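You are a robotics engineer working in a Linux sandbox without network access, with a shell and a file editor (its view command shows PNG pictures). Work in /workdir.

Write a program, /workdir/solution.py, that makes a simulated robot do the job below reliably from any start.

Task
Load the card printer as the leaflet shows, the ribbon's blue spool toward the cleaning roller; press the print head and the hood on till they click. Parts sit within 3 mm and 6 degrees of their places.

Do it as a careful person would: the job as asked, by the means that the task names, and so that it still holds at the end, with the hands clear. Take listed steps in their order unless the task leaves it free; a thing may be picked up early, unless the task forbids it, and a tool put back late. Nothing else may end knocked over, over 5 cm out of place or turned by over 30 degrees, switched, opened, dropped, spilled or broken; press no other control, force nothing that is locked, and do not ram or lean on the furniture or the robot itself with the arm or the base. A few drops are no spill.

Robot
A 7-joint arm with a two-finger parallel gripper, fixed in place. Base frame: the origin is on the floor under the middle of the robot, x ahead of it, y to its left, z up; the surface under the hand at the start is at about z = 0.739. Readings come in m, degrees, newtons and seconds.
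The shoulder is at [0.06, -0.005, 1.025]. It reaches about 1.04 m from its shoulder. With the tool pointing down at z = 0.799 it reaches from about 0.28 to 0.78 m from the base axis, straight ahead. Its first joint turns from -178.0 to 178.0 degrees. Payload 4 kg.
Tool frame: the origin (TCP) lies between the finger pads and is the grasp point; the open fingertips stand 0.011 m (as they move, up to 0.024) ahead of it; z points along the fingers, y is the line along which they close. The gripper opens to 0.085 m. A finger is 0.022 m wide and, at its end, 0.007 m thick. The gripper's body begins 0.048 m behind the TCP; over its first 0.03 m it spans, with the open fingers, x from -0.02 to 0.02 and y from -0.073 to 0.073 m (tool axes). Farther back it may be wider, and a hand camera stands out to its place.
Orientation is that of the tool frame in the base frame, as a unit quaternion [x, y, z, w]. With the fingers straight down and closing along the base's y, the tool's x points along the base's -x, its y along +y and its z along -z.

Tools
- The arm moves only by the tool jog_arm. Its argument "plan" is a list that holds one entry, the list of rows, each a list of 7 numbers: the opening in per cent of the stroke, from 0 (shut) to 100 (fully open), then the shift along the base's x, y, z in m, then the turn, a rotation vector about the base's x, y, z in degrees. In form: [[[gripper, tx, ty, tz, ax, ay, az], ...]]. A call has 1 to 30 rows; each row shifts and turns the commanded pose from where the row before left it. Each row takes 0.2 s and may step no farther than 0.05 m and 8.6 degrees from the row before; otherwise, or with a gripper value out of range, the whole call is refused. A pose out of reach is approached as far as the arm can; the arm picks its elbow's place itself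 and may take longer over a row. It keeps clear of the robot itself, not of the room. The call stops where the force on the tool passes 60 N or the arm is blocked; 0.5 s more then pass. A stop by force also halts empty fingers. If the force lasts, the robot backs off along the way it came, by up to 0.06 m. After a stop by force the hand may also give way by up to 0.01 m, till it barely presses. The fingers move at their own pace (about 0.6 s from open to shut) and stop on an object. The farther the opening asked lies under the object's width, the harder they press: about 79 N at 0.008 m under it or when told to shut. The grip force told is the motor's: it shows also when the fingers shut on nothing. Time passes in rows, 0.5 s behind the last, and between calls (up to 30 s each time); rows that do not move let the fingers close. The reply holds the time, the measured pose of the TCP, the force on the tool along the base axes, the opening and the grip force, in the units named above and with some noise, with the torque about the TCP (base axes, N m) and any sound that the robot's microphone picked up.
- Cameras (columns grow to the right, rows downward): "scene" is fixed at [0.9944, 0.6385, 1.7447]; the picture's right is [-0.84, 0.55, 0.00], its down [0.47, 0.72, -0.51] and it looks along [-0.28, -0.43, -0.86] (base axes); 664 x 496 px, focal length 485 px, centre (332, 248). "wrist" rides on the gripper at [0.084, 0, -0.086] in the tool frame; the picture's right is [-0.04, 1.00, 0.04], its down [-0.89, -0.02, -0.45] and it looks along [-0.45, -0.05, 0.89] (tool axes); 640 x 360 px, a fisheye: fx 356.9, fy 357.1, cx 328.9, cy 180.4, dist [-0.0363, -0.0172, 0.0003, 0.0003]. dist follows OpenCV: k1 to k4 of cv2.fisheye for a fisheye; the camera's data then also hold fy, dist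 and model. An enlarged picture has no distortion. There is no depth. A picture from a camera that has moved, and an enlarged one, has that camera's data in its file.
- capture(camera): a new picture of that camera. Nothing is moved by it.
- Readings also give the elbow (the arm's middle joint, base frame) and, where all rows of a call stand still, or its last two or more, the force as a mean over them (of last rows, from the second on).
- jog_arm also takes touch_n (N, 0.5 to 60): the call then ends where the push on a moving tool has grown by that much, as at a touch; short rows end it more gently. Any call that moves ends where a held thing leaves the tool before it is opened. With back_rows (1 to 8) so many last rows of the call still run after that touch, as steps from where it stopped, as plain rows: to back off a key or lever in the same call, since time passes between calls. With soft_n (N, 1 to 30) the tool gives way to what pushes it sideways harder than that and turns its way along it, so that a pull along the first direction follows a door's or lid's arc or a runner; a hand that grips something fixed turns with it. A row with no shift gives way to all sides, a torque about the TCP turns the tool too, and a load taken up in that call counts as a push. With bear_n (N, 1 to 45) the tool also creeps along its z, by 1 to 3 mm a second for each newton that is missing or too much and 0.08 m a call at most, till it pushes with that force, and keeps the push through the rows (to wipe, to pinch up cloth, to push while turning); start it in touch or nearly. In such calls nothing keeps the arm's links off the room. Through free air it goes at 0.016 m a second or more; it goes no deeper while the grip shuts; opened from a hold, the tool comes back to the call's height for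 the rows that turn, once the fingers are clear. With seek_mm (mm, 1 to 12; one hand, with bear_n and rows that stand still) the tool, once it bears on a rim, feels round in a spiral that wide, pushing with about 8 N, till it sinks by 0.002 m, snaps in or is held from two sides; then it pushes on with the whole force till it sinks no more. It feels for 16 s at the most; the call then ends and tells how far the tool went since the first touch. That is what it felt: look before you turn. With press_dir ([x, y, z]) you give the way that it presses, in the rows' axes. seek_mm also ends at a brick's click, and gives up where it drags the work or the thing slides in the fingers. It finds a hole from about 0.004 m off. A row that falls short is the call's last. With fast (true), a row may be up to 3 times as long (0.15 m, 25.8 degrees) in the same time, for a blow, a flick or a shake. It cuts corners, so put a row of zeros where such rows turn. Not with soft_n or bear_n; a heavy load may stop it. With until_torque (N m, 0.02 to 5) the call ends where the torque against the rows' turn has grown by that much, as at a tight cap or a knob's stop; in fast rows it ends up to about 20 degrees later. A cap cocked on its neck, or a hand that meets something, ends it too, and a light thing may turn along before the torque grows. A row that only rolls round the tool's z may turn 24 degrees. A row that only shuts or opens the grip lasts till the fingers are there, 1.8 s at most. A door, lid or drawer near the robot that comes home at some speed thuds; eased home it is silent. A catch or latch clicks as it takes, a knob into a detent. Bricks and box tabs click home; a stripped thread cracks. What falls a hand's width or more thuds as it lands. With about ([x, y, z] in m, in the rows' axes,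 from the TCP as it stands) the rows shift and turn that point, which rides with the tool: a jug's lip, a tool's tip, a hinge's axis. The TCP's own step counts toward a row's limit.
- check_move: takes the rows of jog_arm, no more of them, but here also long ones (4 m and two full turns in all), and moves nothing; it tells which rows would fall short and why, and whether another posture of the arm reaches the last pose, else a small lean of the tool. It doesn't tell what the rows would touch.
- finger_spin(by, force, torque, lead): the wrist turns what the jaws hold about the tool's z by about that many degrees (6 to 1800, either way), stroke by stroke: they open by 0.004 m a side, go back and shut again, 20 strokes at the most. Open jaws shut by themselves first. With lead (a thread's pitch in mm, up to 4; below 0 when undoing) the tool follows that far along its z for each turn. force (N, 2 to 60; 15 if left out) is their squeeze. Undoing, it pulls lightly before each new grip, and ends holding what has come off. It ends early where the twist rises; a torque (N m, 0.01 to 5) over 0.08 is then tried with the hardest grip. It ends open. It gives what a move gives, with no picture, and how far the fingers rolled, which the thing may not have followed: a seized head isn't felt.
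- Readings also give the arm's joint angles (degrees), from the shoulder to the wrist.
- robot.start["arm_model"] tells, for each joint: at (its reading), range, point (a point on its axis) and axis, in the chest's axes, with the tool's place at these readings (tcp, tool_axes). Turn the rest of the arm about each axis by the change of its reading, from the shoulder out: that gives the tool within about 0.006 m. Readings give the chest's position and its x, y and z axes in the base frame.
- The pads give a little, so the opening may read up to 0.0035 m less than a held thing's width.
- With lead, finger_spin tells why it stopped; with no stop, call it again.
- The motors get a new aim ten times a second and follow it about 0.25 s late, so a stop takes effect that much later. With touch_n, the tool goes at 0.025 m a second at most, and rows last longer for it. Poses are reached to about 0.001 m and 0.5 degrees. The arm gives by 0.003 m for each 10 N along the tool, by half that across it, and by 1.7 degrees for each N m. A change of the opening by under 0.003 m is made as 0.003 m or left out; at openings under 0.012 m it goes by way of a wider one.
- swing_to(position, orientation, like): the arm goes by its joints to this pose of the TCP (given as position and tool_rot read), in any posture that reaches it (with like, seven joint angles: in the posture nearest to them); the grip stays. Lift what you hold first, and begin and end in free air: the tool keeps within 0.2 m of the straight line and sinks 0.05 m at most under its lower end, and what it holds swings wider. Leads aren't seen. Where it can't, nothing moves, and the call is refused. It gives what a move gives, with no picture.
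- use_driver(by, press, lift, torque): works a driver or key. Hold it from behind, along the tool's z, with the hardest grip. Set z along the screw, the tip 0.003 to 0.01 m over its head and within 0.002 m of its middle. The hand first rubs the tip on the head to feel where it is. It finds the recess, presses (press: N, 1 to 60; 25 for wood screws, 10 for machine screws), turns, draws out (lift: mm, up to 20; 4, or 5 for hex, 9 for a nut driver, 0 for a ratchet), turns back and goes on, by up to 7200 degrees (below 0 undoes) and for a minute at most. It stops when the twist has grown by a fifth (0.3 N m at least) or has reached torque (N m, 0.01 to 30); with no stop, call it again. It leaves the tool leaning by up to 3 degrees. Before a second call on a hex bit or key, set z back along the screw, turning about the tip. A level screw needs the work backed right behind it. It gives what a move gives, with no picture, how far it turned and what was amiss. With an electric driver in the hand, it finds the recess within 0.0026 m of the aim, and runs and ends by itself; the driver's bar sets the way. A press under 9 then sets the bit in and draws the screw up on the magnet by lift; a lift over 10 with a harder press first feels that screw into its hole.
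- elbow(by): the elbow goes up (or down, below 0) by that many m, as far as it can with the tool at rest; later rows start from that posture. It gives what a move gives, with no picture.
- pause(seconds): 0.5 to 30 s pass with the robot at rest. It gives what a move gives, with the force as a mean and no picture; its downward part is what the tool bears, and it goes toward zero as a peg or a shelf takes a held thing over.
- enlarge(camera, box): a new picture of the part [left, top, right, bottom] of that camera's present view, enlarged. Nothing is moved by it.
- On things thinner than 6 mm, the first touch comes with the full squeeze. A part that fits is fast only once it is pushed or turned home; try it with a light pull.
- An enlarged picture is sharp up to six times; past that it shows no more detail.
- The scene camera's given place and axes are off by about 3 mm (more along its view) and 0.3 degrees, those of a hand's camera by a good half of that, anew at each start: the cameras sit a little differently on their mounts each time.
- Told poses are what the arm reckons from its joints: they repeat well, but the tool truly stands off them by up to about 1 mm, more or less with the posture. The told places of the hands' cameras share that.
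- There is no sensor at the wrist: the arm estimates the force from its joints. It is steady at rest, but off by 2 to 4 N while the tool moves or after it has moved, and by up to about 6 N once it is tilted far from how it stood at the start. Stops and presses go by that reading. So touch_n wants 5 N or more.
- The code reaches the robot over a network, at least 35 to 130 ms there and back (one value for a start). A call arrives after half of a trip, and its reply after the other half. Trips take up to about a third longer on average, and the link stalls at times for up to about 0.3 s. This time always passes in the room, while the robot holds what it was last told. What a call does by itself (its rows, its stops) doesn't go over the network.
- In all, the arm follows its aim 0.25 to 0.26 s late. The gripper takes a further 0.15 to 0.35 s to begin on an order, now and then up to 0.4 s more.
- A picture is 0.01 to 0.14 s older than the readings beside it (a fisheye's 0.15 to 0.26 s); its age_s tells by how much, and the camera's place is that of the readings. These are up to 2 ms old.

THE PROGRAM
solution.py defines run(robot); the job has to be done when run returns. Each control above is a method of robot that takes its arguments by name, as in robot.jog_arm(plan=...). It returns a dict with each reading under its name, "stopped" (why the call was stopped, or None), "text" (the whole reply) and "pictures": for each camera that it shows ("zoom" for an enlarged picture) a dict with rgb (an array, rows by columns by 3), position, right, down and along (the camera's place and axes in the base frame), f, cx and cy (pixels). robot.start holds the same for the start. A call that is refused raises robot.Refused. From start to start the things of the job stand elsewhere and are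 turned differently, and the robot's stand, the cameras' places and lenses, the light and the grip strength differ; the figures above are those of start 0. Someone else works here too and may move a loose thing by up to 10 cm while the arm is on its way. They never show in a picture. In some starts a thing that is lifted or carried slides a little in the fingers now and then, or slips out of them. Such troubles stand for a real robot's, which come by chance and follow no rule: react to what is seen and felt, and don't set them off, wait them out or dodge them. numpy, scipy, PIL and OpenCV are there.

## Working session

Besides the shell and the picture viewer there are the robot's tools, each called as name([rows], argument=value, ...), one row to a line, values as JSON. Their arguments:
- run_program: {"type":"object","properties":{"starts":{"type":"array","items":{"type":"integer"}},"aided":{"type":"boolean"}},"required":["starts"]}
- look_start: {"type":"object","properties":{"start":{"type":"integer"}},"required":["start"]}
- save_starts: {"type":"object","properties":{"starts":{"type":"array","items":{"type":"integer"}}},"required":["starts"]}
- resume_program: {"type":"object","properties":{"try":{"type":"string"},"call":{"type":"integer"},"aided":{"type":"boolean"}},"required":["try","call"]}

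Start 0 reads:
t: 0.0
position: [0.4237, 0.1796, 1.0452]
tool_rot: [0.0, 1.0, 0.0, 0.0]
wrist_force: [0.0, 0.0, 0.0]
torque: [0.0, 0.0, 0.0]
finger_gap: 0.0853
gripper_force: 0.1
joint angles: [-0.7, 17.4, -36.1, 89.7, 10.4, 76.3, 143.4]
elbow: [0.1818, -0.008, 1.4279]
chest position: [0.0, -0.0, 1.0247]
chest axes: [[1.0, 0.0002, 0.0], [-0.0002, 1.0, 0.0], [0.0, 0.0, 1.0]]
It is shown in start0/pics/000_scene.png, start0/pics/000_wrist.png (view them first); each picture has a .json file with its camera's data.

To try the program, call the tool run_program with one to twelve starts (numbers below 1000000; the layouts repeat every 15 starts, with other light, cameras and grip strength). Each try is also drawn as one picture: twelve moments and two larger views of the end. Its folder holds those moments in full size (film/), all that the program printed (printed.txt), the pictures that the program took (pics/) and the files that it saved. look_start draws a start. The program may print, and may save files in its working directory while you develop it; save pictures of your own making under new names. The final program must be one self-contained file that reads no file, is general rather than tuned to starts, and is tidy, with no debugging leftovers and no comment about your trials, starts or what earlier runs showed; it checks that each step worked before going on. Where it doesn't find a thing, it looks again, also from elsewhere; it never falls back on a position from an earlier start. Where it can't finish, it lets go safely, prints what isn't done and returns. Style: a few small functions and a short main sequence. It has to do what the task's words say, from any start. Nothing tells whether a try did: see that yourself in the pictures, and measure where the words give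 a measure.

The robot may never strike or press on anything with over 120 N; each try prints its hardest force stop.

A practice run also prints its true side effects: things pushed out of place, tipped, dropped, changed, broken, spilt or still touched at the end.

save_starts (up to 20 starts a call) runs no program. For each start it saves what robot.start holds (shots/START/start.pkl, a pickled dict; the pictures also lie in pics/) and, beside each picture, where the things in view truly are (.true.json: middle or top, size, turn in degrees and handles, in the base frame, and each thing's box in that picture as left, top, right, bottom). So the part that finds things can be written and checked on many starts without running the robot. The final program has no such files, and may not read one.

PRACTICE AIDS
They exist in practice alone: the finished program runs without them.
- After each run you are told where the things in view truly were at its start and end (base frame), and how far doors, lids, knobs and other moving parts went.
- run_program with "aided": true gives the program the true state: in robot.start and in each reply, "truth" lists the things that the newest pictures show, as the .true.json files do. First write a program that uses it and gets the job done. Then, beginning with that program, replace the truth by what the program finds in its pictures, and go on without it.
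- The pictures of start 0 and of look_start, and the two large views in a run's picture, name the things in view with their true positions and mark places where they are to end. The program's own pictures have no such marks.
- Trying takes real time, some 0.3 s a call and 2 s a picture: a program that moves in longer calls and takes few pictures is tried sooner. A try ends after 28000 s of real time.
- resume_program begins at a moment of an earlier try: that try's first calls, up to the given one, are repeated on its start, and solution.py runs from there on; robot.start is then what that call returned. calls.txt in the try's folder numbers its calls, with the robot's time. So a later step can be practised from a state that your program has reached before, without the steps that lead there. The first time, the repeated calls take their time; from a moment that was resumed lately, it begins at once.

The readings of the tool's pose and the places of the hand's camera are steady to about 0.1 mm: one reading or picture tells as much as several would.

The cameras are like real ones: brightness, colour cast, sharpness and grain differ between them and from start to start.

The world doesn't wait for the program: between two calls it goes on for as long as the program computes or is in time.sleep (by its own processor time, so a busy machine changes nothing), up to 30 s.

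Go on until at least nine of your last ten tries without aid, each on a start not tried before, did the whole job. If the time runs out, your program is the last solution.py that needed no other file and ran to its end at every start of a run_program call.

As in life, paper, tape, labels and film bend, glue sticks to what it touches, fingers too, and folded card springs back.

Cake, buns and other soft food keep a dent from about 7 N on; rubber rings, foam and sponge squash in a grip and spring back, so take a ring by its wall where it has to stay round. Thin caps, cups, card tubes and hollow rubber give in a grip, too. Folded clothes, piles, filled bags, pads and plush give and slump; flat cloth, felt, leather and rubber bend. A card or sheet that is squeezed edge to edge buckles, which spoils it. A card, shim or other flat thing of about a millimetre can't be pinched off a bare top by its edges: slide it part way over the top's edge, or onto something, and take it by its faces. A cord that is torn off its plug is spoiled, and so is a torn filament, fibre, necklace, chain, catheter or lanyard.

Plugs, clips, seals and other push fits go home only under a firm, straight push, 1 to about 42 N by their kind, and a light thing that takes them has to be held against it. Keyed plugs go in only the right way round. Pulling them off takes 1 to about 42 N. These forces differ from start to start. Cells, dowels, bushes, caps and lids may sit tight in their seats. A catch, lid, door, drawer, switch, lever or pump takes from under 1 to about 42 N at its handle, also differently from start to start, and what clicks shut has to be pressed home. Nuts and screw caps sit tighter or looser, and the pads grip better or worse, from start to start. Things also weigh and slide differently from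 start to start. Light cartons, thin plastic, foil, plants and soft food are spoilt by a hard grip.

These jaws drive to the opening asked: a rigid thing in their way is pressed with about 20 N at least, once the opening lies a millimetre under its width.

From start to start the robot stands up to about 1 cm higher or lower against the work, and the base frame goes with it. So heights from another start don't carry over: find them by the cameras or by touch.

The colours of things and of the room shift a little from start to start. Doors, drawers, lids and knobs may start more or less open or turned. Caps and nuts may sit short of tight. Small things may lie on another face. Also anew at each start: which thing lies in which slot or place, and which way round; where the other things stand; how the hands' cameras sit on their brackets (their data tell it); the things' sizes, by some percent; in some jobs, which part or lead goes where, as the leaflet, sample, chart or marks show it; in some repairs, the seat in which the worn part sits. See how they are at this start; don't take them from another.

```bash
cd /workdir; ls -laR . | head -50; cat start0/pics/*.json
```

```text
.:
total 16
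drwxr-xr-x  4 agent agent 4096 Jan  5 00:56 .
drwxr-xr-x 22 root  root  4096 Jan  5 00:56 ..
drwxr-xr-x  2 agent agent 4096 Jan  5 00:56 pics
drwxr-xr-x  3 agent agent 4096 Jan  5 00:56 start0

./pics:
total 8
drwxr-xr-x 2 agent agent 4096 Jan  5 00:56 .
drwxr-xr-x 4 agent agent 4096 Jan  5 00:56 ..

./start0:
total 12
drwxr-xr-x 3 agent agent 4096 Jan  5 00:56 .
drwxr-xr-x 4 agent agent 4096 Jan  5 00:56 ..
drwxr-xr-x 2 agent agent 4096 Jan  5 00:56 pics

./start0/pics:
total 804
drwxr-xr-x 2 agent agent   4096 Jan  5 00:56 .
drwxr-xr-x 3 agent agent   4096 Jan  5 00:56 ..
-rw-r--r-- 1 agent agent    197 Jan  1  1970 000_scene.json
-rw-r--r-- 1 agent agent 479265 Jan  1  1970 000_scene.png
-rw-r--r-- 1 agent agent    274 Jan  1  1970 000_wrist.json
-rw-r--r-- 1 agent agent 322514 Jan  1  1970 000_wrist.png
{"position": [0.9944, 0.6385, 1.7447], "right": [-0.8361, 0.5485, 0.0], "down": [0.4703, 0.7168, -0.5147], "along": [-0.2824, -0.4304, -0.8573], "f": 485.1, "cx": 332.0, "cy": 248.0, "age_s": 0.06}{"position": [0.3396, 0.1805, 1.1315], "right": [0.035, 0.9987, -0.0365], "down": [0.8908, -0.0147, 0.454], "along": [0.4529, -0.0484, -0.8903], "f": 356.9, "cx": 328.9, "cy": 180.4, "fy": 357.1, "dist": [-0.0363, -0.0172, 0.0003, 0.0003], "model": "fisheye", "age_s": 0.19}
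```

View /workdir/start0/pics/000_scene.png

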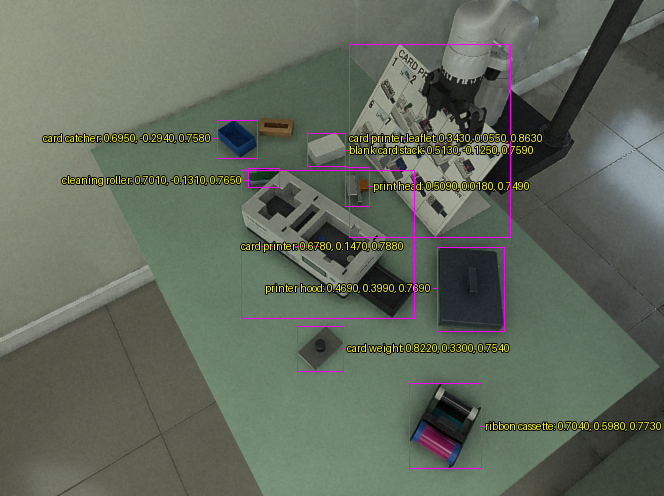

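View /workdir/start0/pics/000_wrist.png

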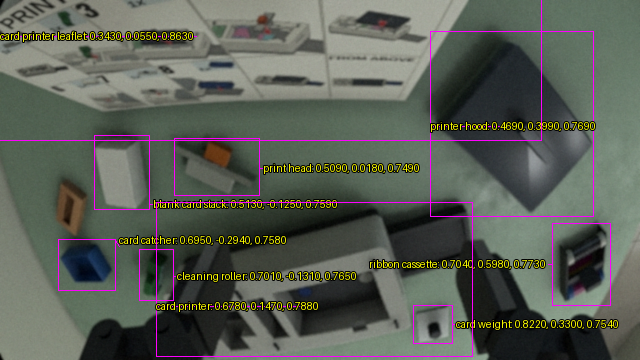

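save_starts(starts=[0,1,2,3,4,5,6,7,8,9,10,11,12,13,14,15,16,17,18,19])

```text
shots/0: start.pkl, pics/000_scene.true.json, pics/000_wrist.true.json
shots/1: start.pkl, pics/000_scene.true.json, pics/000_wrist.true.json
shots/2: start.pkl, pics/000_scene.true.json, pics/000_wrist.true.json
shots/3: start.pkl, pics/000_scene.true.json, pics/000_wrist.true.json
shots/4: start.pkl, pics/000_scene.true.json, pics/000_wrist.true.json
shots/5: start.pkl, pics/000_scene.true.json, pics/000_wrist.true.json
shots/6: start.pkl, pics/000_scene.true.json, pics/000_wrist.true.json
shots/7: start.pkl, pics/000_scene.true.json, pics/000_wrist.true.json
shots/8: start.pkl, pics/000_scene.true.json, pics/000_wrist.true.json
shots/9: start.pkl, pics/000_scene.true.json, pics/000_wrist.true.json
shots/10: start.pkl, pics/000_scene.true.json, pics/000_wrist.true.json
shots/11: start.pkl, pics/000_scene.true.json, pics/000_wrist.true.json
shots/12: start.pkl, pics/000_scene.true.json, pics/000_wrist.true.json
shots/13: start.pkl, pics/000_scene.true.json, pics/000_wrist.true.json
shots/14: start.pkl, pics/000_scene.true.json, pics/000_wrist.true.json
shots/15: start.pkl, pics/000_scene.true.json, pics/000_wrist.true.json
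shots/16: start.pkl, pics/000_scene.true.json, pics/000_wrist.true.json
shots/17: start.pkl, pics/000_scene.true.json, pics/000_wrist.true.json
shots/18: start.pkl, pics/000_scene.true.json, pics/000_wrist.true.json
shots/19: start.pkl, pics/000_scene.true.json, pics/000_wrist.true.json
```

look_start(start=1)

```text
t: 0.0
position: [0.3534, 0.2775, 1.1129]
tool_rot: [0.0, 1.0, 0.0, 0.0]
wrist_force: [0.0, 0.0, 0.0]
torque: [0.0, 0.0, 0.0]
finger_gap: 0.0851
gripper_force: 0.0
joint angles: [40.3, 12.5, -3.8, 80.0, 0.8, 87.6, 136.0]
elbow: [0.1319, 0.054, 1.436]
chest position: [0.0, -0.0, 1.0249]
chest axes: [[1.0, 0.0002, 0.0], [-0.0002, 1.0, 0.0], [0.0, 0.0, 1.0]]
pictures: runs/002_start1/pics/000_scene.png, runs/002_start1/pics/000_wrist.png
```

```bash
cd /workdir; ls shots/0 shots/0/pics; cat shots/0/pics/000_scene.true.json; echo; cat shots/1/pics/000_scene.true.json; echo; python3 -c "
import pickle
d=pickle.load(open('shots/0/start.pkl','rb'))
for k,v in d.items():
    if k!='pictures': print(k,v)
for k,v in d['pictures'].items(): print(k,{a:b for a,b in v.items() if a!='rgb'})
"; nproc; free -g; python3 -c "import cv2,scipy,numpy;print(cv2.__version__,scipy.__version__,numpy.__version__)"; pip list 2>/dev/null
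```

```text
shots/0:
pics
start.pkl

shots/0/pics:
000_scene.json
000_scene.png
000_scene.true.json
000_wrist.json
000_wrist.png
000_wrist.true.json
{"time_s": 0.0, "things": [{"name": "cleaning roller", "centre": [0.701, -0.131, 0.765], "size": [0.024, 0.081, 0.051], "yaw": -118.0, "tilt": 0, "foot_top_z": [0.739, 0.79], "box": [248, 168, 279, 187]}, {"name": "ribbon cassette", "centre": [0.704, 0.598, 0.773], "size": [0.126, 0.089, 0.067], "yaw": -156.0, "tilt": 0, "foot_top_z": [0.739, 0.806], "box": [409, 383, 481, 468]}, {"name": "blank card stack", "centre": [0.513, -0.125, 0.759], "size": [0.087, 0.055, 0.039], "yaw": 173.0, "tilt": 0, "foot_top_z": [0.739, 0.778], "box": [307, 133, 345, 166]}, {"name": "card weight", "centre": [0.822, 0.33, 0.754], "size": [0.086, 0.054, 0.028], "yaw": -168.0, "tilt": 0, "foot_top_z": [0.739, 0.768], "box": [297, 326, 343, 371]}, {"name": "card catcher", "centre": [0.695, -0.294, 0.758], "size": [0.093, 0.061, 0.037], "yaw": 100.0, "tilt": 0, "foot_top_z": [0.739, 0.776], "box": [217, 120, 257, 158]}, {"name": "print head", "centre": [0.509, 0.018, 0.749], "size": [0.018, 0.112, 0.056], "yaw": -29.0, "tilt": 88, "foot_top_z": [0.738, 0.759], "box": [345, 167, 369, 206]}, {"name": "printer hood", "centre": [0.469, 0.399, 0.769], "size": [0.185, 0.134, 0.059], "yaw": -129.0, "tilt": 0, "foot_top_z": [0.739, 0.798], "box": [437, 247, 504, 331]}, {"name": "card printer leaflet", "centre": [0.343, 0.055, 0.863], "size": [0.391, 0.179, 0.247], "yaw": 88.0, "tilt": 0, "foot_top_z": [0.739, 0.986], "box": [349, 44, 510, 237]}, {"name": "card printer", "centre": [0.678, 0.147, 0.788], "size": [0.42, 0.152, 0.097], "yaw": 108.0, "tilt": 0, "foot_top_z": [0.739, 0.836], "box": [241, 170, 414, 318]}]}
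{"time_s": 0.0, "things": [{"name": "cleaning roller", "centre": [0.763, -0.152, 0.766], "size": [0.022, 0.075, 0.047], "yaw": -63.0, "tilt": 0, "foot_top_z": [0.742, 0.789], "box": [242, 352, 280, 373]}, {"name": "ribbon cassette", "centre": [0.587, 0.497, 0.773], "size": [0.116, 0.082, 0.062], "yaw": -48.0, "tilt": 0, "foot_top_z": [0.742, 0.804], "box": [358, 145, 391, 180]}, {"name": "blank card stack", "centre": [0.605, -0.142, 0.76], "size": [0.08, 0.05, 0.036], "yaw": 16.0, "tilt": 0, "foot_top_z": [0.742, 0.778], "box": [191, 298, 236, 335]}, {"name": "card weight", "centre": [0.544, 0.103, 0.755], "size": [0.079, 0.05, 0.026], "yaw": 154.0, "tilt": 0, "foot_top_z": [0.742, 0.769], "box": [256, 226, 285, 256]}, {"name": "card catcher", "centre": [0.831, 0.33, 0.759], "size": [0.086, 0.056, 0.034], "yaw": 108.0, "tilt": 0, "foot_top_z": [0.742, 0.776], "box": [398, 219, 429, 258]}, {"name": "print head", "centre": [0.661, -0.357, 0.751], "size": [0.017, 0.103, 0.051], "yaw": 28.0, "tilt": 88, "foot_top_z": [0.741, 0.76], "box": [139, 381, 173, 434]}, {"name": "printer hood", "centre": [0.5, 0.287, 0.77], "size": [0.17, 0.123, 0.054], "yaw": -113.0, "tilt": 0, "foot_top_z": [0.742, 0.797], "box": [267, 162, 341, 218]}, {"name": "card printer leaflet", "centre": [0.366, -0.049, 0.866], "size": [0.392, 0.18, 0.248], "yaw": 91.0, "tilt": 0, "foot_top_z": [0.742, 0.99], "box": [56, 118, 257, 315]}]}
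stopped None
text t: 0.0
position: [0.4237, 0.1796, 1.0452]
tool_rot: [0.0, 1.0, 0.0, 0.0]
wrist_force: [0.0, 0.0, 0.0]
torque: [0.0, 0.0, 0.0]
finger_gap: 0.0853
gripper_force: 0.1
joint angles: [-0.7, 17.4, -36.1, 89.7, 10.4, 76.3, 143.4]
elbow: [0.1818, -0.008, 1.4279]
chest position: [0.0, -0.0, 1.0247]
chest axes: [[1.0, 0.0002, 0.0], [-0.0002, 1.0, 0.0], [0.0, 0.0, 1.0]]
t 0.0
position [0.4237, 0.1796, 1.0452]
tool_rot [0.0, 1.0, 0.0, 0.0]
wrist_force [0.0, 0.0, 0.0]
torque [0.0, 0.0, 0.0]
finger_gap 0.0853
gripper_force 0.1
joint angles [-0.7, 17.4, -36.1, 89.7, 10.4, 76.3, 143.4]
elbow [0.1818, -0.008, 1.4279]
chest position [0.0, -0.0, 1.0247]
chest axes [[1.0, 0.0002, 0.0], [-0.0002, 1.0, 0.0], [0.0, 0.0, 1.0]]
arm_model {'at': [-0.74, 17.35, -36.12, 89.69, 10.42, 76.33, 143.43], 'range': [[-175.0, 175.0], [-126.0, 126.0], [-175.0, 175.0], [2.0, 145.0], [-175.0, 175.0], [-117.0, 117.0], [-175.0, 175.0]], 'point': [[0.06, 0.0, -0.1284], [0.0599, -0.0054, 0.0], [0.1226, -0.0126, 0.2008], [0.1818, -0.0082, 0.4027], [0.3409, 0.1178, 0.3547], [0.4234, 0.1793, 0.3298], [0.4234, 0.1795, 0.1623]], 'axis': [[0.0, 0.0, 1.0], [0.0128, 0.9999, 0.0], [-0.2982, 0.0038, -0.9545], [-0.5522, 0.815, 0.1758], [-0.7802, -0.5795, 0.2357], [-0.5963, 0.8028, 0.0], [-0.0004, -0.0004, 1.0]], 'slides': [False, False, False, False, False, False, False], 'tcp': [0.4235, 0.1796, 0.0203], 'tool_axes': [[-1.0, -0.0006, -0.0004], [-0.0006, 1.0, 0.0004], [0.0004, 0.0004, -1.0]]}
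scene {'position': array([0.9944, 0.6385, 1.7447]), 'right': array([-0.8361,  0.5485,  0.    ]), 'down': array([ 0.4703,  0.7168, -0.5147]), 'along': array([-0.2824, -0.4304, -0.8573]), 'f': 485.1, 'cx': 332.0, 'cy': 248.0, 'age_s': 0.06}
wrist {'position': array([0.3396, 0.1805, 1.1315]), 'right': array([ 0.035 ,  0.9987, -0.0365]), 'down': array([ 0.8908, -0.0147,  0.454 ]), 'along': array([ 0.4529, -0.0484, -0.8903]), 'f': 356.9, 'cx': 328.9, 'cy': 180.4, 'fy': 357.1, 'dist': array([-0.0363, -0.0172,  0.0003,  0.0003]), 'model': 'fisheye', 'age_s': 0.19}
2
               total        used        free      shared  buff/cache   available
Mem:               3           0           3           0           0           3
Swap:              0           0           0
4.12.0 1.16.1 2.3.5
```

View /workdir/runs/002_start1/pics/000_scene.png

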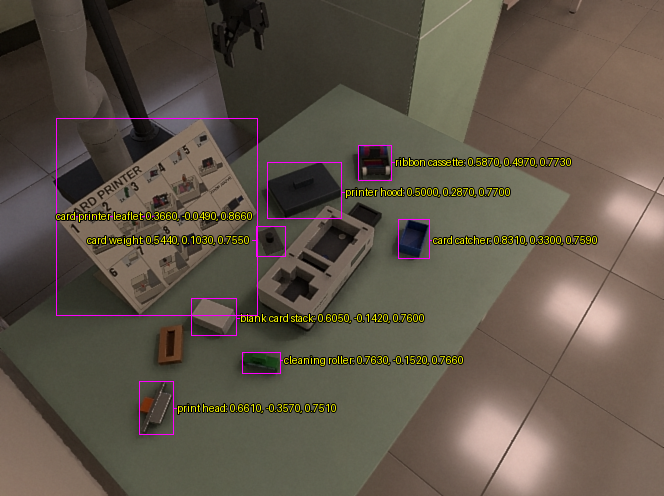

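```bash
cd /workdir; python3 - <<'E'
import json,pickle,numpy as np
for s in range(20):
    d=pickle.load(open(f'shots/{s}/start.pkl','rb'))
    sc=d['pictures']['scene']
    print('==',s,d['position'],sc['position'],sc['along'],sc['f'],sc['rgb'].shape, d['chest position'])
    T={}
    for c in ('scene','wrist'):
        for t in json.load(open(f'shots/{s}/pics/000_{c}.true.json'))['things']: T[t['name']]=t
    for t in T.values(): print('   ',t['name'].ljust(22),t['centre'],t['size'],t['yaw'],t['tilt'],t['foot_top_z'],{k:v for k,v in t.items() if k not in('name','centre','size','yaw','tilt','foot_top_z','box')} or '')
E
cat > solution.py <<'E'
def run(robot):
    print(robot.start.get('truth'))
    for b in ([50,110,260,320],[50,170,160,260],[120,115,230,205],[90,230,200,320],[160,170,270,260],[250,195,390,340],[290,195,390,285],[250,250,340,340],[130,370,190,440],[150,315,200,370],[235,340,290,385],[345,135,405,190],[385,210,440,265],[245,215,295,265],[260,150,350,225],[185,290,245,345]):
        r=robot.enlarge(camera='scene',box=b)
        print(r['text'], {k:(v if k!='rgb' else v.shape) for k,v in r['pictures']['zoom'].items()})
E
```

```text
== 0 [0.4237, 0.1796, 1.0452] [0.9944 0.6385 1.7447] [-0.2824 -0.4304 -0.8573] 485.1 (496, 664, 3) [0.0, -0.0, 1.0247]
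    cleaning roller        [0.701, -0.131, 0.765] [0.024, 0.081, 0.051] -118.0 0 [0.739, 0.79] 
    ribbon cassette        [0.704, 0.598, 0.773] [0.126, 0.089, 0.067] -156.0 0 [0.739, 0.806] 
    blank card stack       [0.513, -0.125, 0.759] [0.087, 0.055, 0.039] 173.0 0 [0.739, 0.778] 
    card weight            [0.822, 0.33, 0.754] [0.086, 0.054, 0.028] -168.0 0 [0.739, 0.768] 
    card catcher           [0.695, -0.294, 0.758] [0.093, 0.061, 0.037] 100.0 0 [0.739, 0.776] 
    print head             [0.509, 0.018, 0.749] [0.018, 0.112, 0.056] -29.0 88 [0.738, 0.759] 
    printer hood           [0.469, 0.399, 0.769] [0.185, 0.134, 0.059] -129.0 0 [0.739, 0.798] 
    card printer leaflet   [0.343, 0.055, 0.863] [0.391, 0.179, 0.247] 88.0 0 [0.739, 0.986] 
    card printer           [0.678, 0.147, 0.788] [0.42, 0.152, 0.097] 108.0 0 [0.739, 0.836] 
== 1 [0.3534, 0.2775, 1.1129] [ 1.1481 -0.3806  1.7145] [-0.3791  0.4688 -0.7978] 481.6 (496, 664, 3) [0.0, -0.0, 1.0249]
    cleaning roller        [0.763, -0.152, 0.766] [0.022, 0.075, 0.047] -63.0 0 [0.742, 0.789] 
    ribbon cassette        [0.587, 0.497, 0.773] [0.116, 0.082, 0.062] -48.0 0 [0.742, 0.804] 
    blank card stack       [0.605, -0.142, 0.76] [0.08, 0.05, 0.036] 16.0 0 [0.742, 0.778] 
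    card weight            [0.544, 0.103, 0.755] [0.079, 0.05, 0.026] 154.0 0 [0.742, 0.769] 
    card catcher           [0.831, 0.33, 0.759] [0.086, 0.056, 0.034] 108.0 0 [0.742, 0.776] 
    print head             [0.661, -0.357, 0.751] [0.017, 0.103, 0.051] 28.0 88 [0.741, 0.76] 
    printer hood           [0.5, 0.287, 0.77] [0.17, 0.123, 0.054] -113.0 0 [0.742, 0.797] 
    card printer leaflet   [0.366, -0.049, 0.866] [0.392, 0.18, 0.248] 91.0 0 [0.742, 0.99] 
== 2 [0.2881, -0.2416, 1.1192] [0.966  0.4937 1.7033] [-0.3044 -0.4873 -0.8185] 441.2 (496, 664, 3) [0.0, -0.0002, 1.0249]
    cleaning roller        [0.591, -0.458, 0.767] [0.025, 0.082, 0.051] -25.0 0 [0.741, 0.792] 
    ribbon cassette        [0.659, 0.427, 0.775] [0.127, 0.09, 0.068] 147.0 0 [0.741, 0.809] 
    blank card stack       [0.464, -0.003, 0.76] [0.088, 0.055, 0.039] -97.0 0 [0.741, 0.78] 
    card weight            [0.837, 0.21, 0.755] [0.087, 0.055, 0.029] 98.0 0 [0.741, 0.77] 
    card catcher           [0.661, -0.315, 0.759] [0.095, 0.062, 0.037] 102.0 0 [0.741, 0.778] 
    print head             [0.478, -0.23, 0.75] [0.018, 0.113, 0.057] 138.0 88 [0.74, 0.761] 
    printer hood           [0.466, 0.188, 0.771] [0.187, 0.136, 0.06] 84.0 0 [0.741, 0.8] 
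    card printer leaflet   [0.31, -0.138, 0.875] [0.425, 0.195, 0.268] 87.0 0 [0.741, 1.009] 
== 3 [0.4567, 0.0597, 1.1178] [0.938  0.6432 1.6026] [-0.3196 -0.5722 -0.7553] 566.4 (496, 664, 3) [-0.0002, -0.0, 1.025]
    cleaning roller        [0.698, -0.286, 0.77] [0.024, 0.081, 0.051] 78.0 0 [0.744, 0.795] 
    ribbon cassette        [0.762, 0.323, 0.778] [0.125, 0.089, 0.067] 7.0 0 [0.744, 0.811] 
    blank card stack       [0.473, 0.026, 0.764] [0.086, 0.055, 0.038] 113.0 0 [0.744, 0.783] 
    card weight            [0.626, -0.387, 0.759] [0.086, 0.054, 0.028] 178.0 0 [0.744, 0.773] 
    card catcher           [0.639, 0.369, 0.763] [0.093, 0.061, 0.036] 95.0 0 [0.744, 0.781] 
    print head             [0.52, -0.29, 0.754] [0.018, 0.111, 0.056] 38.0 88 [0.743, 0.764] 
    printer hood           [0.384, 0.267, 0.774] [0.184, 0.133, 0.059] -58.0 0 [0.744, 0.803] 
    card printer leaflet   [0.301, -0.127, 0.885] [0.445, 0.204, 0.281] 88.0 0 [0.744, 1.026] 
    card printer           [0.634, -0.032, 0.792] [0.417, 0.152, 0.096] 100.0 0 [0.744, 0.84] 
== 4 [0.3848, 0.2521, 1.1122] [1.0742 0.7373 1.4793] [-0.4164 -0.648  -0.6378] 546.9 (496, 664, 3) [0.0, 0.0, 1.0249]
    cleaning roller        [0.646, -0.183, 0.759] [0.024, 0.079, 0.05] 130.0 0 [0.734, 0.784] 
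    ribbon cassette        [0.567, 0.397, 0.767] [0.123, 0.087, 0.065] -109.0 0 [0.734, 0.799] 
    blank card stack       [0.48, -0.114, 0.753] [0.085, 0.054, 0.038] -102.0 0 [0.734, 0.772] 
    card weight            [0.705, 0.356, 0.748] [0.084, 0.053, 0.028] -45.0 0 [0.734, 0.762] 
    card catcher           [0.766, -0.201, 0.752] [0.091, 0.059, 0.036] 13.0 0 [0.734, 0.77] 
    print head             [0.593, -0.372, 0.743] [0.018, 0.109, 0.055] -13.0 88 [0.733, 0.753] 
    printer hood           [0.394, 0.3, 0.763] [0.18, 0.131, 0.057] -74.0 0 [0.734, 0.791] 
    card printer leaflet   [0.314, -0.037, 0.871] [0.433, 0.199, 0.274] 88.0 0 [0.734, 1.008] 
== 5 [0.3246, 0.3258, 1.0102] [1.2011 0.8192 1.5837] [-0.5331 -0.543  -0.6488] 525.1 (496, 664, 3) [-0.0001, 0.0, 1.025]
    cleaning roller        [0.763, -0.07, 0.759] [0.023, 0.076, 0.048] 40.0 0 [0.736, 0.783] 
    ribbon cassette        [0.421, 0.407, 0.767] [0.118, 0.084, 0.063] -94.0 0 [0.736, 0.799] 
    blank card stack       [0.601, -0.111, 0.754] [0.082, 0.052, 0.036] 138.0 0 [0.736, 0.772] 
    card weight            [0.472, 0.199, 0.749] [0.081, 0.051, 0.027] 99.0 0 [0.736, 0.762] 
    card catcher           [0.555, 0.444, 0.753] [0.088, 0.057, 0.034] -176.0 0 [0.736, 0.77] 
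    print head             [0.463, -0.028, 0.744] [0.017, 0.105, 0.052] 29.0 88 [0.735, 0.754] 
    printer hood           [0.466, 0.612, 0.763] [0.174, 0.126, 0.055] -23.0 0 [0.736, 0.791] 
    card printer leaflet   [0.307, 0.05, 0.877] [0.446, 0.205, 0.282] 88.0 0 [0.736, 1.018] 
== 6 [0.4675, -0.2776, 1.0552] [0.4416 0.4597 1.6327] [ 0.1375 -0.5562 -0.8196] 526.9 (496, 664, 3) [0.0, 0.0, 1.0248]
    cleaning roller        [0.616, 0.243, 0.774] [0.025, 0.082, 0.051] -76.0 0 [0.748, 0.8] 
    ribbon cassette        [0.82, -0.364, 0.782] [0.127, 0.09, 0.068] -134.0 0 [0.748, 0.816] 
    blank card stack       [0.783, 0.131, 0.768] [0.088, 0.055, 0.039] -51.0 0 [0.748, 0.787] 
    card weight            [0.779, -0.099, 0.763] [0.087, 0.055, 0.029] -1.0 0 [0.748, 0.777] 
    card catcher           [0.641, -0.368, 0.767] [0.094, 0.062, 0.037] 8.0 0 [0.748, 0.785] 
    print head             [0.492, 0.167, 0.758] [0.018, 0.113, 0.056] -33.0 88 [0.747, 0.768] 
    printer hood           [0.468, -0.454, 0.778] [0.187, 0.135, 0.06] -169.0 0 [0.749, 0.808] 
    card printer           [0.61, -0.09, 0.797] [0.424, 0.154, 0.098] -70.0 0 [0.748, 0.846] 
== 7 [0.5356, -0.0919, 1.0188] [0.9784 0.7216 1.6168] [-0.3999 -0.4836 -0.7786] 478.1 (496, 664, 3) [-0.0001, -0.0001, 1.0247]
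    cleaning roller        [0.534, -0.291, 0.758] [0.024, 0.08, 0.05] 7.0 0 [0.733, 0.784] 
    ribbon cassette        [0.718, 0.55, 0.766] [0.125, 0.088, 0.066] -142.0 0 [0.733, 0.8] 
    blank card stack       [0.478, -0.023, 0.752] [0.086, 0.054, 0.038] 117.0 0 [0.733, 0.771] 
    card weight            [0.719, -0.1, 0.747] [0.085, 0.054, 0.028] -13.0 0 [0.733, 0.761] 
    card catcher           [0.54, 0.451, 0.751] [0.092, 0.06, 0.036] 72.0 0 [0.733, 0.769] 
    print head             [0.467, -0.281, 0.742] [0.018, 0.111, 0.055] -160.0 88 [0.732, 0.753] 
    printer hood           [0.363, 0.46, 0.762] [0.183, 0.133, 0.058] -41.0 0 [0.733, 0.792] 
    print head rest        [0.514, -0.136, 0.742] [0.05, 0.09, 0.018] 86.0 180 [0.733, 0.751] 
    card printer leaflet   [0.297, -0.004, 0.86] [0.4, 0.183, 0.253] 87.0 0 [0.733, 0.986] 
    card printer           [0.592, 0.171, 0.781] [0.415, 0.151, 0.095] 121.0 0 [0.733, 0.829] 
== 8 [0.3135, -0.3371, 1.0137] [ 0.2367 -0.8732  1.3803] [ 0.3407  0.759  -0.5549] 582.9 (496, 664, 3) [-0.0, -0.0, 1.025]
    cleaning roller        [0.622, 0.288, 0.768] [0.022, 0.074, 0.046] 75.0 0 [0.745, 0.791] 
    ribbon cassette        [0.768, -0.356, 0.776] [0.115, 0.082, 0.061] 146.0 0 [0.745, 0.806] 
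    blank card stack       [0.489, 0.174, 0.763] [0.08, 0.05, 0.035] 104.0 0 [0.745, 0.78] 
    card weight            [0.762, 0.029, 0.758] [0.079, 0.05, 0.026] 84.0 0 [0.745, 0.771] 
    card catcher           [0.492, -0.273, 0.762] [0.086, 0.056, 0.033] -11.0 0 [0.745, 0.778] 
    print head             [0.742, 0.232, 0.753] [0.017, 0.102, 0.051] -156.0 88 [0.744, 0.763] 
    printer hood           [0.53, -0.453, 0.772] [0.169, 0.123, 0.054] -99.0 0 [0.745, 0.799] 
== 9 [0.5343, -0.0996, 1.0145] [ 0.1394 -0.8679  1.4934] [ 0.4211  0.6177 -0.6642] 493.0 (496, 664, 3) [0.0, 0.0001, 1.0249]
    cleaning roller        [0.663, 0.292, 0.768] [0.023, 0.076, 0.048] 86.0 0 [0.744, 0.792] 
    ribbon cassette        [0.89, -0.319, 0.776] [0.118, 0.084, 0.063] 112.0 0 [0.744, 0.807] 
    blank card stack       [0.476, -0.302, 0.763] [0.082, 0.052, 0.036] -28.0 0 [0.744, 0.781] 
    card weight            [0.574, 0.355, 0.758] [0.081, 0.051, 0.027] -156.0 0 [0.744, 0.771] 
    card catcher           [0.657, 0.112, 0.762] [0.088, 0.057, 0.034] -156.0 0 [0.744, 0.779] 
    print head             [0.442, 0.052, 0.753] [0.017, 0.105, 0.052] 177.0 88 [0.743, 0.763] 
    printer hood           [0.454, -0.568, 0.772] [0.174, 0.126, 0.055] 46.0 0 [0.744, 0.8] 
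    card printer           [0.64, -0.175, 0.79] [0.394, 0.143, 0.091] -93.0 0 [0.744, 0.835] 
    card printer leaflet   [0.882, 0.041, 0.879] [0.425, 0.195, 0.269] -92.0 0 [0.744, 1.013] 
== 10 [0.4926, 0.1521, 1.1138] [1.5942 1.2503 2.0606] [-0.5124 -0.5257 -0.679 ] 681.4 (496, 664, 3) [0.0, 0.0, 1.0249]
    cleaning roller        [0.516, 0.036, 0.76] [0.025, 0.082, 0.051] -122.0 0 [0.735, 0.786] 
    ribbon cassette        [0.72, 0.749, 0.769] [0.127, 0.09, 0.067] 80.0 0 [0.735, 0.802] 
    blank card stack       [0.643, -0.138, 0.754] [0.088, 0.055, 0.039] 144.0 0 [0.735, 0.774] 
    card weight            [0.708, 0.594, 0.749] [0.087, 0.055, 0.029] -132.0 0 [0.735, 0.763] 
    card catcher           [0.507, 0.236, 0.753] [0.094, 0.061, 0.037] 60.0 0 [0.735, 0.772] 
    print head             [0.417, -0.12, 0.744] [0.018, 0.112, 0.056] 10.0 88 [0.734, 0.754] 
    printer hood           [0.42, 0.532, 0.764] [0.186, 0.135, 0.059] -109.0 0 [0.735, 0.794] 
    card printer leaflet   [0.346, 0.174, 0.862] [0.404, 0.185, 0.255] 86.0 0 [0.735, 0.99] 
    card printer           [0.699, 0.266, 0.783] [0.422, 0.153, 0.097] 64.0 0 [0.735, 0.832] 
    print head rest        [0.523, -0.077, 0.744] [0.051, 0.092, 0.018] 92.0 0 [0.735, 0.753] 
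== 11 [0.3966, 0.1486, 1.0715] [1.0593 1.4108 1.5908] [-0.3058 -0.7629 -0.5696] 681.4 (496, 664, 3) [0.0001, -0.0002, 1.0246]
    cleaning roller        [0.771, -0.027, 0.753] [0.023, 0.075, 0.047] 82.0 0 [0.73, 0.777] 
    ribbon cassette        [0.673, 0.763, 0.761] [0.116, 0.083, 0.062] -35.0 0 [0.73, 0.792] 
    blank card stack       [0.76, 0.034, 0.748] [0.08, 0.051, 0.036] 6.0 0 [0.73, 0.766] 
    card weight            [0.549, 0.604, 0.743] [0.08, 0.05, 0.026] -132.0 0 [0.73, 0.756] 
    card catcher           [0.489, 0.13, 0.747] [0.086, 0.056, 0.034] 111.0 0 [0.73, 0.764] 
    print head             [0.601, -0.137, 0.739] [0.017, 0.103, 0.052] -1.0 88 [0.729, 0.748] 
    printer hood           [0.384, 0.549, 0.757] [0.171, 0.124, 0.054] -151.0 0 [0.73, 0.784] 
    card printer leaflet   [0.312, 0.181, 0.873] [0.453, 0.208, 0.286] 93.0 0 [0.73, 1.016] 
    print head rest        [0.511, 0.01, 0.753] [0.047, 0.085, 0.017] 74.0 90 [0.73, 0.777] 
    card printer           [0.627, 0.363, 0.775] [0.388, 0.141, 0.089] 89.0 0 [0.73, 0.819] 
== 12 [0.3634, -0.2817, 1.1037] [-0.3945 -1.659   2.2764] [ 0.4086  0.6635 -0.6267] 681.4 (496, 664, 3) [0.0001, 0.0001, 1.025]
    cleaning roller        [0.464, 0.076, 0.772] [0.022, 0.075, 0.047] -83.0 0 [0.749, 0.796] 
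    ribbon cassette        [0.791, -0.339, 0.78] [0.116, 0.082, 0.061] -74.0 0 [0.749, 0.811] 
    blank card stack       [0.636, -0.388, 0.767] [0.08, 0.05, 0.035] -18.0 0 [0.749, 0.785] 
    card weight            [0.457, 0.293, 0.762] [0.079, 0.05, 0.026] 5.0 0 [0.749, 0.775] 
    card catcher           [0.68, 0.162, 0.766] [0.086, 0.056, 0.034] 34.0 0 [0.749, 0.783] 
    print head             [0.734, 0.366, 0.758] [0.017, 0.102, 0.051] 13.0 88 [0.748, 0.767] 
    printer hood           [0.476, -0.522, 0.776] [0.17, 0.123, 0.054] 180.0 0 [0.749, 0.803] 
== 13 [0.2637, 0.268, 1.1098] [1.7508 0.9651 1.8562] [-0.6469 -0.5183 -0.5593] 681.4 (496, 664, 3) [-0.0, 0.0001, 1.025]
    cleaning roller        [0.676, -0.247, 0.764] [0.023, 0.075, 0.047] -1.0 0 [0.74, 0.787] 
    ribbon cassette        [0.45, 0.402, 0.771] [0.116, 0.083, 0.062] -172.0 0 [0.74, 0.802] 
    blank card stack       [0.566, 0.504, 0.758] [0.08, 0.051, 0.036] -69.0 0 [0.74, 0.776] 
    card weight            [0.778, -0.116, 0.753] [0.08, 0.05, 0.026] 103.0 0 [0.74, 0.767] 
    card catcher           [0.546, -0.196, 0.757] [0.086, 0.056, 0.034] 179.0 0 [0.74, 0.774] 
    print head             [0.659, -0.417, 0.749] [0.017, 0.103, 0.052] 80.0 88 [0.739, 0.758] 
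    printer hood           [0.356, 0.257, 0.768] [0.171, 0.124, 0.054] -171.0 0 [0.74, 0.795] 
== 14 [0.4483, 0.1018, 1.0606] [1.1054 0.7241 1.6351] [-0.4723 -0.5334 -0.7017] 542.3 (496, 664, 3) [-0.0001, -0.0003, 1.0247]
    cleaning roller        [0.397, -0.237, 0.76] [0.024, 0.081, 0.051] 110.0 0 [0.735, 0.785] 
    ribbon cassette        [0.489, 0.585, 0.768] [0.126, 0.089, 0.067] -17.0 0 [0.735, 0.802] 
    blank card stack       [0.777, -0.052, 0.754] [0.087, 0.055, 0.039] -105.0 0 [0.735, 0.773] 
    card weight            [0.619, -0.289, 0.749] [0.086, 0.054, 0.028] 79.0 0 [0.735, 0.763] 
    card catcher           [0.59, 0.472, 0.753] [0.093, 0.061, 0.037] -150.0 0 [0.735, 0.771] 
    print head             [0.477, -0.018, 0.744] [0.018, 0.112, 0.056] -10.0 88 [0.734, 0.754] 
    printer hood           [0.371, 0.426, 0.764] [0.185, 0.134, 0.059] -173.0 0 [0.735, 0.794] 
    card printer leaflet   [0.321, 0.011, 0.859] [0.393, 0.18, 0.248] 96.0 0 [0.735, 0.983] 
    card printer           [0.652, 0.203, 0.783] [0.419, 0.152, 0.096] 150.0 0 [0.735, 0.831] 
== 15 [0.3341, 0.3078, 1.1092] [0.9784 0.7978 1.6373] [-0.2937 -0.5615 -0.7736] 488.1 (496, 664, 3) [-0.0001, -0.0001, 1.0248]
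    cleaning roller        [0.701, -0.131, 0.765] [0.024, 0.081, 0.051] -118.0 0 [0.739, 0.79] 
    ribbon cassette        [0.704, 0.598, 0.773] [0.126, 0.089, 0.067] -156.0 0 [0.739, 0.806] 
    blank card stack       [0.513, -0.125, 0.759] [0.087, 0.055, 0.039] 173.0 0 [0.739, 0.778] 
    card weight            [0.822, 0.33, 0.754] [0.086, 0.054, 0.028] -168.0 0 [0.739, 0.768] 
    card catcher           [0.695, -0.294, 0.758] [0.093, 0.061, 0.037] 100.0 0 [0.739, 0.776] 
    print head             [0.51, 0.018, 0.749] [0.018, 0.112, 0.056] -29.0 88 [0.738, 0.759] 
    printer hood           [0.469, 0.399, 0.769] [0.185, 0.134, 0.059] -129.0 0 [0.739, 0.798] 
    card printer leaflet   [0.343, 0.055, 0.863] [0.391, 0.179, 0.247] 88.0 0 [0.739, 0.986] 
== 16 [0.5071, 0.063, 1.0631] [0.9881 0.6556 1.7282] [-0.2685 -0.4997 -0.8235] 623.6 (496, 664, 3) [-0.0002, -0.0001, 1.0248]
    cleaning roller        [0.763, -0.152, 0.766] [0.022, 0.075, 0.047] -63.0 0 [0.742, 0.789] 
    ribbon cassette        [0.587, 0.497, 0.773] [0.116, 0.082, 0.062] -48.0 0 [0.742, 0.804] 
    blank card stack       [0.605, -0.142, 0.76] [0.08, 0.05, 0.036] 16.0 0 [0.742, 0.778] 
    card weight            [0.544, 0.103, 0.755] [0.079, 0.05, 0.026] 154.0 0 [0.742, 0.769] 
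    card catcher           [0.831, 0.33, 0.759] [0.086, 0.056, 0.034] 108.0 0 [0.742, 0.776] 
    print head             [0.66, -0.357, 0.751] [0.017, 0.103, 0.051] 28.0 88 [0.741, 0.76] 
    printer hood           [0.5, 0.287, 0.77] [0.17, 0.123, 0.054] -113.0 0 [0.742, 0.797] 
    card printer leaflet   [0.366, -0.049, 0.866] [0.392, 0.18, 0.248] 91.0 0 [0.742, 0.99] 
    card printer           [0.705, 0.149, 0.787] [0.386, 0.14, 0.089] 96.0 0 [0.742, 0.831] 
    print head rest        [0.579, -0.247, 0.751] [0.047, 0.084, 0.017] 48.0 0 [0.742, 0.759] 
== 17 [0.4402, -0.185, 1.0504] [1.2789 1.1292 2.0851] [-0.3496 -0.6331 -0.6906] 681.4 (496, 664, 3) [0.0001, 0.0, 1.0247]
    cleaning roller        [0.591, -0.458, 0.767] [0.025, 0.082, 0.051] -25.0 0 [0.741, 0.792] 
    ribbon cassette        [0.659, 0.427, 0.775] [0.127, 0.09, 0.068] 147.0 0 [0.741, 0.809] 
    blank card stack       [0.464, -0.003, 0.76] [0.088, 0.055, 0.039] -97.0 0 [0.741, 0.78] 
    card weight            [0.837, 0.21, 0.755] [0.087, 0.055, 0.029] 98.0 0 [0.741, 0.77] 
    card catcher           [0.661, -0.315, 0.759] [0.095, 0.062, 0.037] 102.0 0 [0.741, 0.778] 
    print head             [0.477, -0.23, 0.75] [0.018, 0.113, 0.057] 138.0 88 [0.74, 0.761] 
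    printer hood           [0.466, 0.188, 0.771] [0.187, 0.136, 0.06] 84.0 0 [0.741, 0.8] 
    card printer leaflet   [0.31, -0.138, 0.875] [0.425, 0.195, 0.268] 87.0 0 [0.741, 1.009] 
    card printer           [0.663, 0.012, 0.79] [0.424, 0.154, 0.098] 104.0 0 [0.741, 0.839] 
    print head rest        [0.498, -0.434, 0.75] [0.051, 0.092, 0.018] 90.0 0 [0.741, 0.759] 
== 18 [0.2668, 0.266, 1.1169] [1.1385 0.7788 1.872 ] [-0.3795 -0.5363 -0.7539] 681.4 (496, 664, 3) [-0.0001, -0.0, 1.0248]
    cleaning roller        [0.698, -0.286, 0.77] [0.024, 0.081, 0.051] 78.0 0 [0.744, 0.795] 
    ribbon cassette        [0.762, 0.323, 0.778] [0.125, 0.089, 0.067] 7.0 0 [0.744, 0.811] 
    blank card stack       [0.473, 0.026, 0.764] [0.086, 0.055, 0.038] 113.0 0 [0.744, 0.783] 
    card weight            [0.626, -0.387, 0.759] [0.086, 0.054, 0.028] 178.0 0 [0.744, 0.773] 
    card catcher           [0.639, 0.369, 0.763] [0.093, 0.061, 0.036] 95.0 0 [0.744, 0.781] 
    print head             [0.519, -0.29, 0.754] [0.018, 0.111, 0.056] 38.0 88 [0.743, 0.764] 
    printer hood           [0.384, 0.267, 0.774] [0.184, 0.133, 0.059] -58.0 0 [0.744, 0.803] 
== 19 [0.3464, -0.3023, 1.0832] [1.2077 0.5231 1.5907] [-0.547  -0.4928 -0.6767] 558.3 (496, 664, 3) [0.0001, 0.0002, 1.0249]
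    cleaning roller        [0.646, -0.183, 0.759] [0.024, 0.079, 0.05] 130.0 0 [0.734, 0.784] 
    ribbon cassette        [0.567, 0.396, 0.767] [0.123, 0.087, 0.065] -109.0 0 [0.734, 0.799] 
    blank card stack       [0.48, -0.114, 0.753] [0.085, 0.054, 0.038] -102.0 0 [0.734, 0.772] 
    card weight            [0.705, 0.356, 0.748] [0.084, 0.053, 0.028] -45.0 0 [0.734, 0.762] 
    card catcher           [0.766, -0.202, 0.752] [0.091, 0.059, 0.036] 13.0 0 [0.734, 0.77] 
    print head             [0.593, -0.372, 0.743] [0.018, 0.109, 0.055] -13.0 88 [0.733, 0.753] 
    printer hood           [0.394, 0.3, 0.763] [0.18, 0.131, 0.057] -74.0 0 [0.734, 0.791] 
    print head rest        [0.489, -0.305, 0.743] [0.05, 0.089, 0.018] 133.0 0 [0.734, 0.752] 
    card printer leaflet   [0.314, -0.038, 0.871] [0.433, 0.199, 0.274] 88.0 0 [0.734, 1.008] 
```

run_program(starts=[1], aided=true)

```text
start 1: the program ran to its end; ended at 1 s after 16 calls; force stops 0; side effects: none; picture: runs/003_start1/film.png
truly, at the start (base frame, m): cleaning roller middle [0.763, -0.152, 0.766], turned -63.0 degrees; ribbon cassette middle [0.587, 0.497, 0.773], turned -48.0 degrees; blank card stack middle [0.605, -0.142, 0.76], turned 16.0 degrees; card weight middle [0.544, 0.103, 0.755], turned 154.0 degrees; card catcher middle [0.831, 0.33, 0.759], turned 108.0 degrees; print head middle [0.661, -0.357, 0.751], turned 28.0 degrees; printer hood middle [0.5, 0.287, 0.77], turned -113.0 degrees; card printer leaflet middle [0.366, -0.049, 0.866], turned 91.0 degrees
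truly, at the end (base frame, m): cleaning roller middle [0.763, -0.152, 0.766], turned -63.0 degrees; ribbon cassette middle [0.587, 0.497, 0.773], turned -48.0 degrees; blank card stack middle [0.605, -0.142, 0.76], turned 16.0 degrees; card weight middle [0.544, 0.103, 0.755], turned 154.0 degrees; card catcher middle [0.831, 0.33, 0.759], turned 108.0 degrees; print head middle [0.661, -0.357, 0.751], turned 28.0 degrees; printer hood middle [0.5, 0.287, 0.77], turned -113.0 degrees; card printer leaflet middle [0.366, -0.049, 0.866], turned 91.0 degrees
, 'cx': 535.9, 'cy': -11.0, 'age_s': 0.035, 'rgb': (496, 664, 3)}
7.09 times; it has an f, cx and cy of its own {'position': array([ 1.1481, -0.3806,  1.7145]), 'right': array([0.7776, 0.6288, 0.    ]), 'down': array([ 0.5016, -0.6204, -0.6029]), 'along': array([-0.3791,  0.4688, -0.7978]), 'f': 3412.4, 'cx': 1550.7, 'cy': -864.5, 'age_s': 0.019, 'rgb': (496, 664, 3)}
9.02 times; it has an f, cx and cy of its own {'position': array([ 1.1481, -0.3806,  1.7145]), 'right': array([0.7776, 0.6288, 0.    ]), 'down': array([ 0.5016, -0.6204, -0.6029]), 'along': array([-0.3791,  0.4688, -0.7978]), 'f': 4343.0, 'cx': 1747.9, 'cy': -604.2, 'age_s': 0.036, 'rgb': (496, 664, 3)}
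11.02 times; it has an f, cx and cy of its own {'position': array([ 1.1481, -0.3806,  1.7145]), 'right': array([0.7776, 0.6288, 0.    ]), 'down': array([ 0.5016, -0.6204, -0.6029]), 'along': array([-0.3791,  0.4688, -0.7978]), 'f': 5308.1, 'cx': 1098.0, 'cy': -1014.0, 'age_s': 0.019, 'rgb': (496, 664, 3)}
9.02 times; it has an f, cx and cy of its own {'position': array([ 1.1481, -0.3806,  1.7145]), 'right': array([0.7776, 0.6288, 0.    ]), 'down': array([ 0.5016, -0.6204, -0.6029]), 'along': array([-0.3791,  0.4688, -0.7978]), 'f': 4343.0, 'cx': -55.8, 'cy': 1019.1, 'age_s': 0.036, 'rgb': (496, 664, 3)}
9.02 times; it has an f, cx and cy of its own {'position': array([ 1.1481, -0.3806,  1.7145]), 'right': array([0.7776, 0.6288, 0.    ]), 'down': array([ 0.5016, -0.6204, -0.6029]), 'along': array([-0.3791,  0.4688, -0.7978]), 'f': 4343.0, 'cx': -394.0, 'cy': 342.7, 'age_s': 0.02, 'rgb': (496, 664, 3)}
9.92 times; it has an f, cx and cy of its own {'position': array([ 1.1481, -0.3806,  1.7145]), 'right': array([0.7776, 0.6288, 0.    ]), 'down': array([ 0.5016, -0.6204, -0.6029]), 'along': array([-0.3791,  0.4688, -0.7978]), 'f': 4777.3, 'cx': 947.0, 'cy': 327.4, 'age_s': 0.037, 'rgb': (496, 664, 3)}
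6.61 times; it has an f, cx and cy of its own {'position': array([ 1.1481, -0.3806,  1.7145]), 'right': array([0.7776, 0.6288, 0.    ]), 'down': array([ 0.5016, -0.6204, -0.6029]), 'along': array([-0.3791,  0.4688, -0.7978]), 'f': 3184.9, 'cx': 510.6, 'cy': 648.1, 'age_s': 0.02, 'rgb': (496, 664, 3)}
9.02 times; it has an f, cx and cy of its own {'position': array([ 1.1481, -0.3806,  1.7145]), 'right': array([0.7776, 0.6288, 0.    ]), 'down': array([ 0.5016, -0.6204, -0.6029]), 'along': array([-0.3791,  0.4688, -0.7978]), 'f': 4343.0, 'cx': 1387.1, 'cy': -378.8, 'age_s': 0.037, 'rgb': (496, 664, 3)}
```

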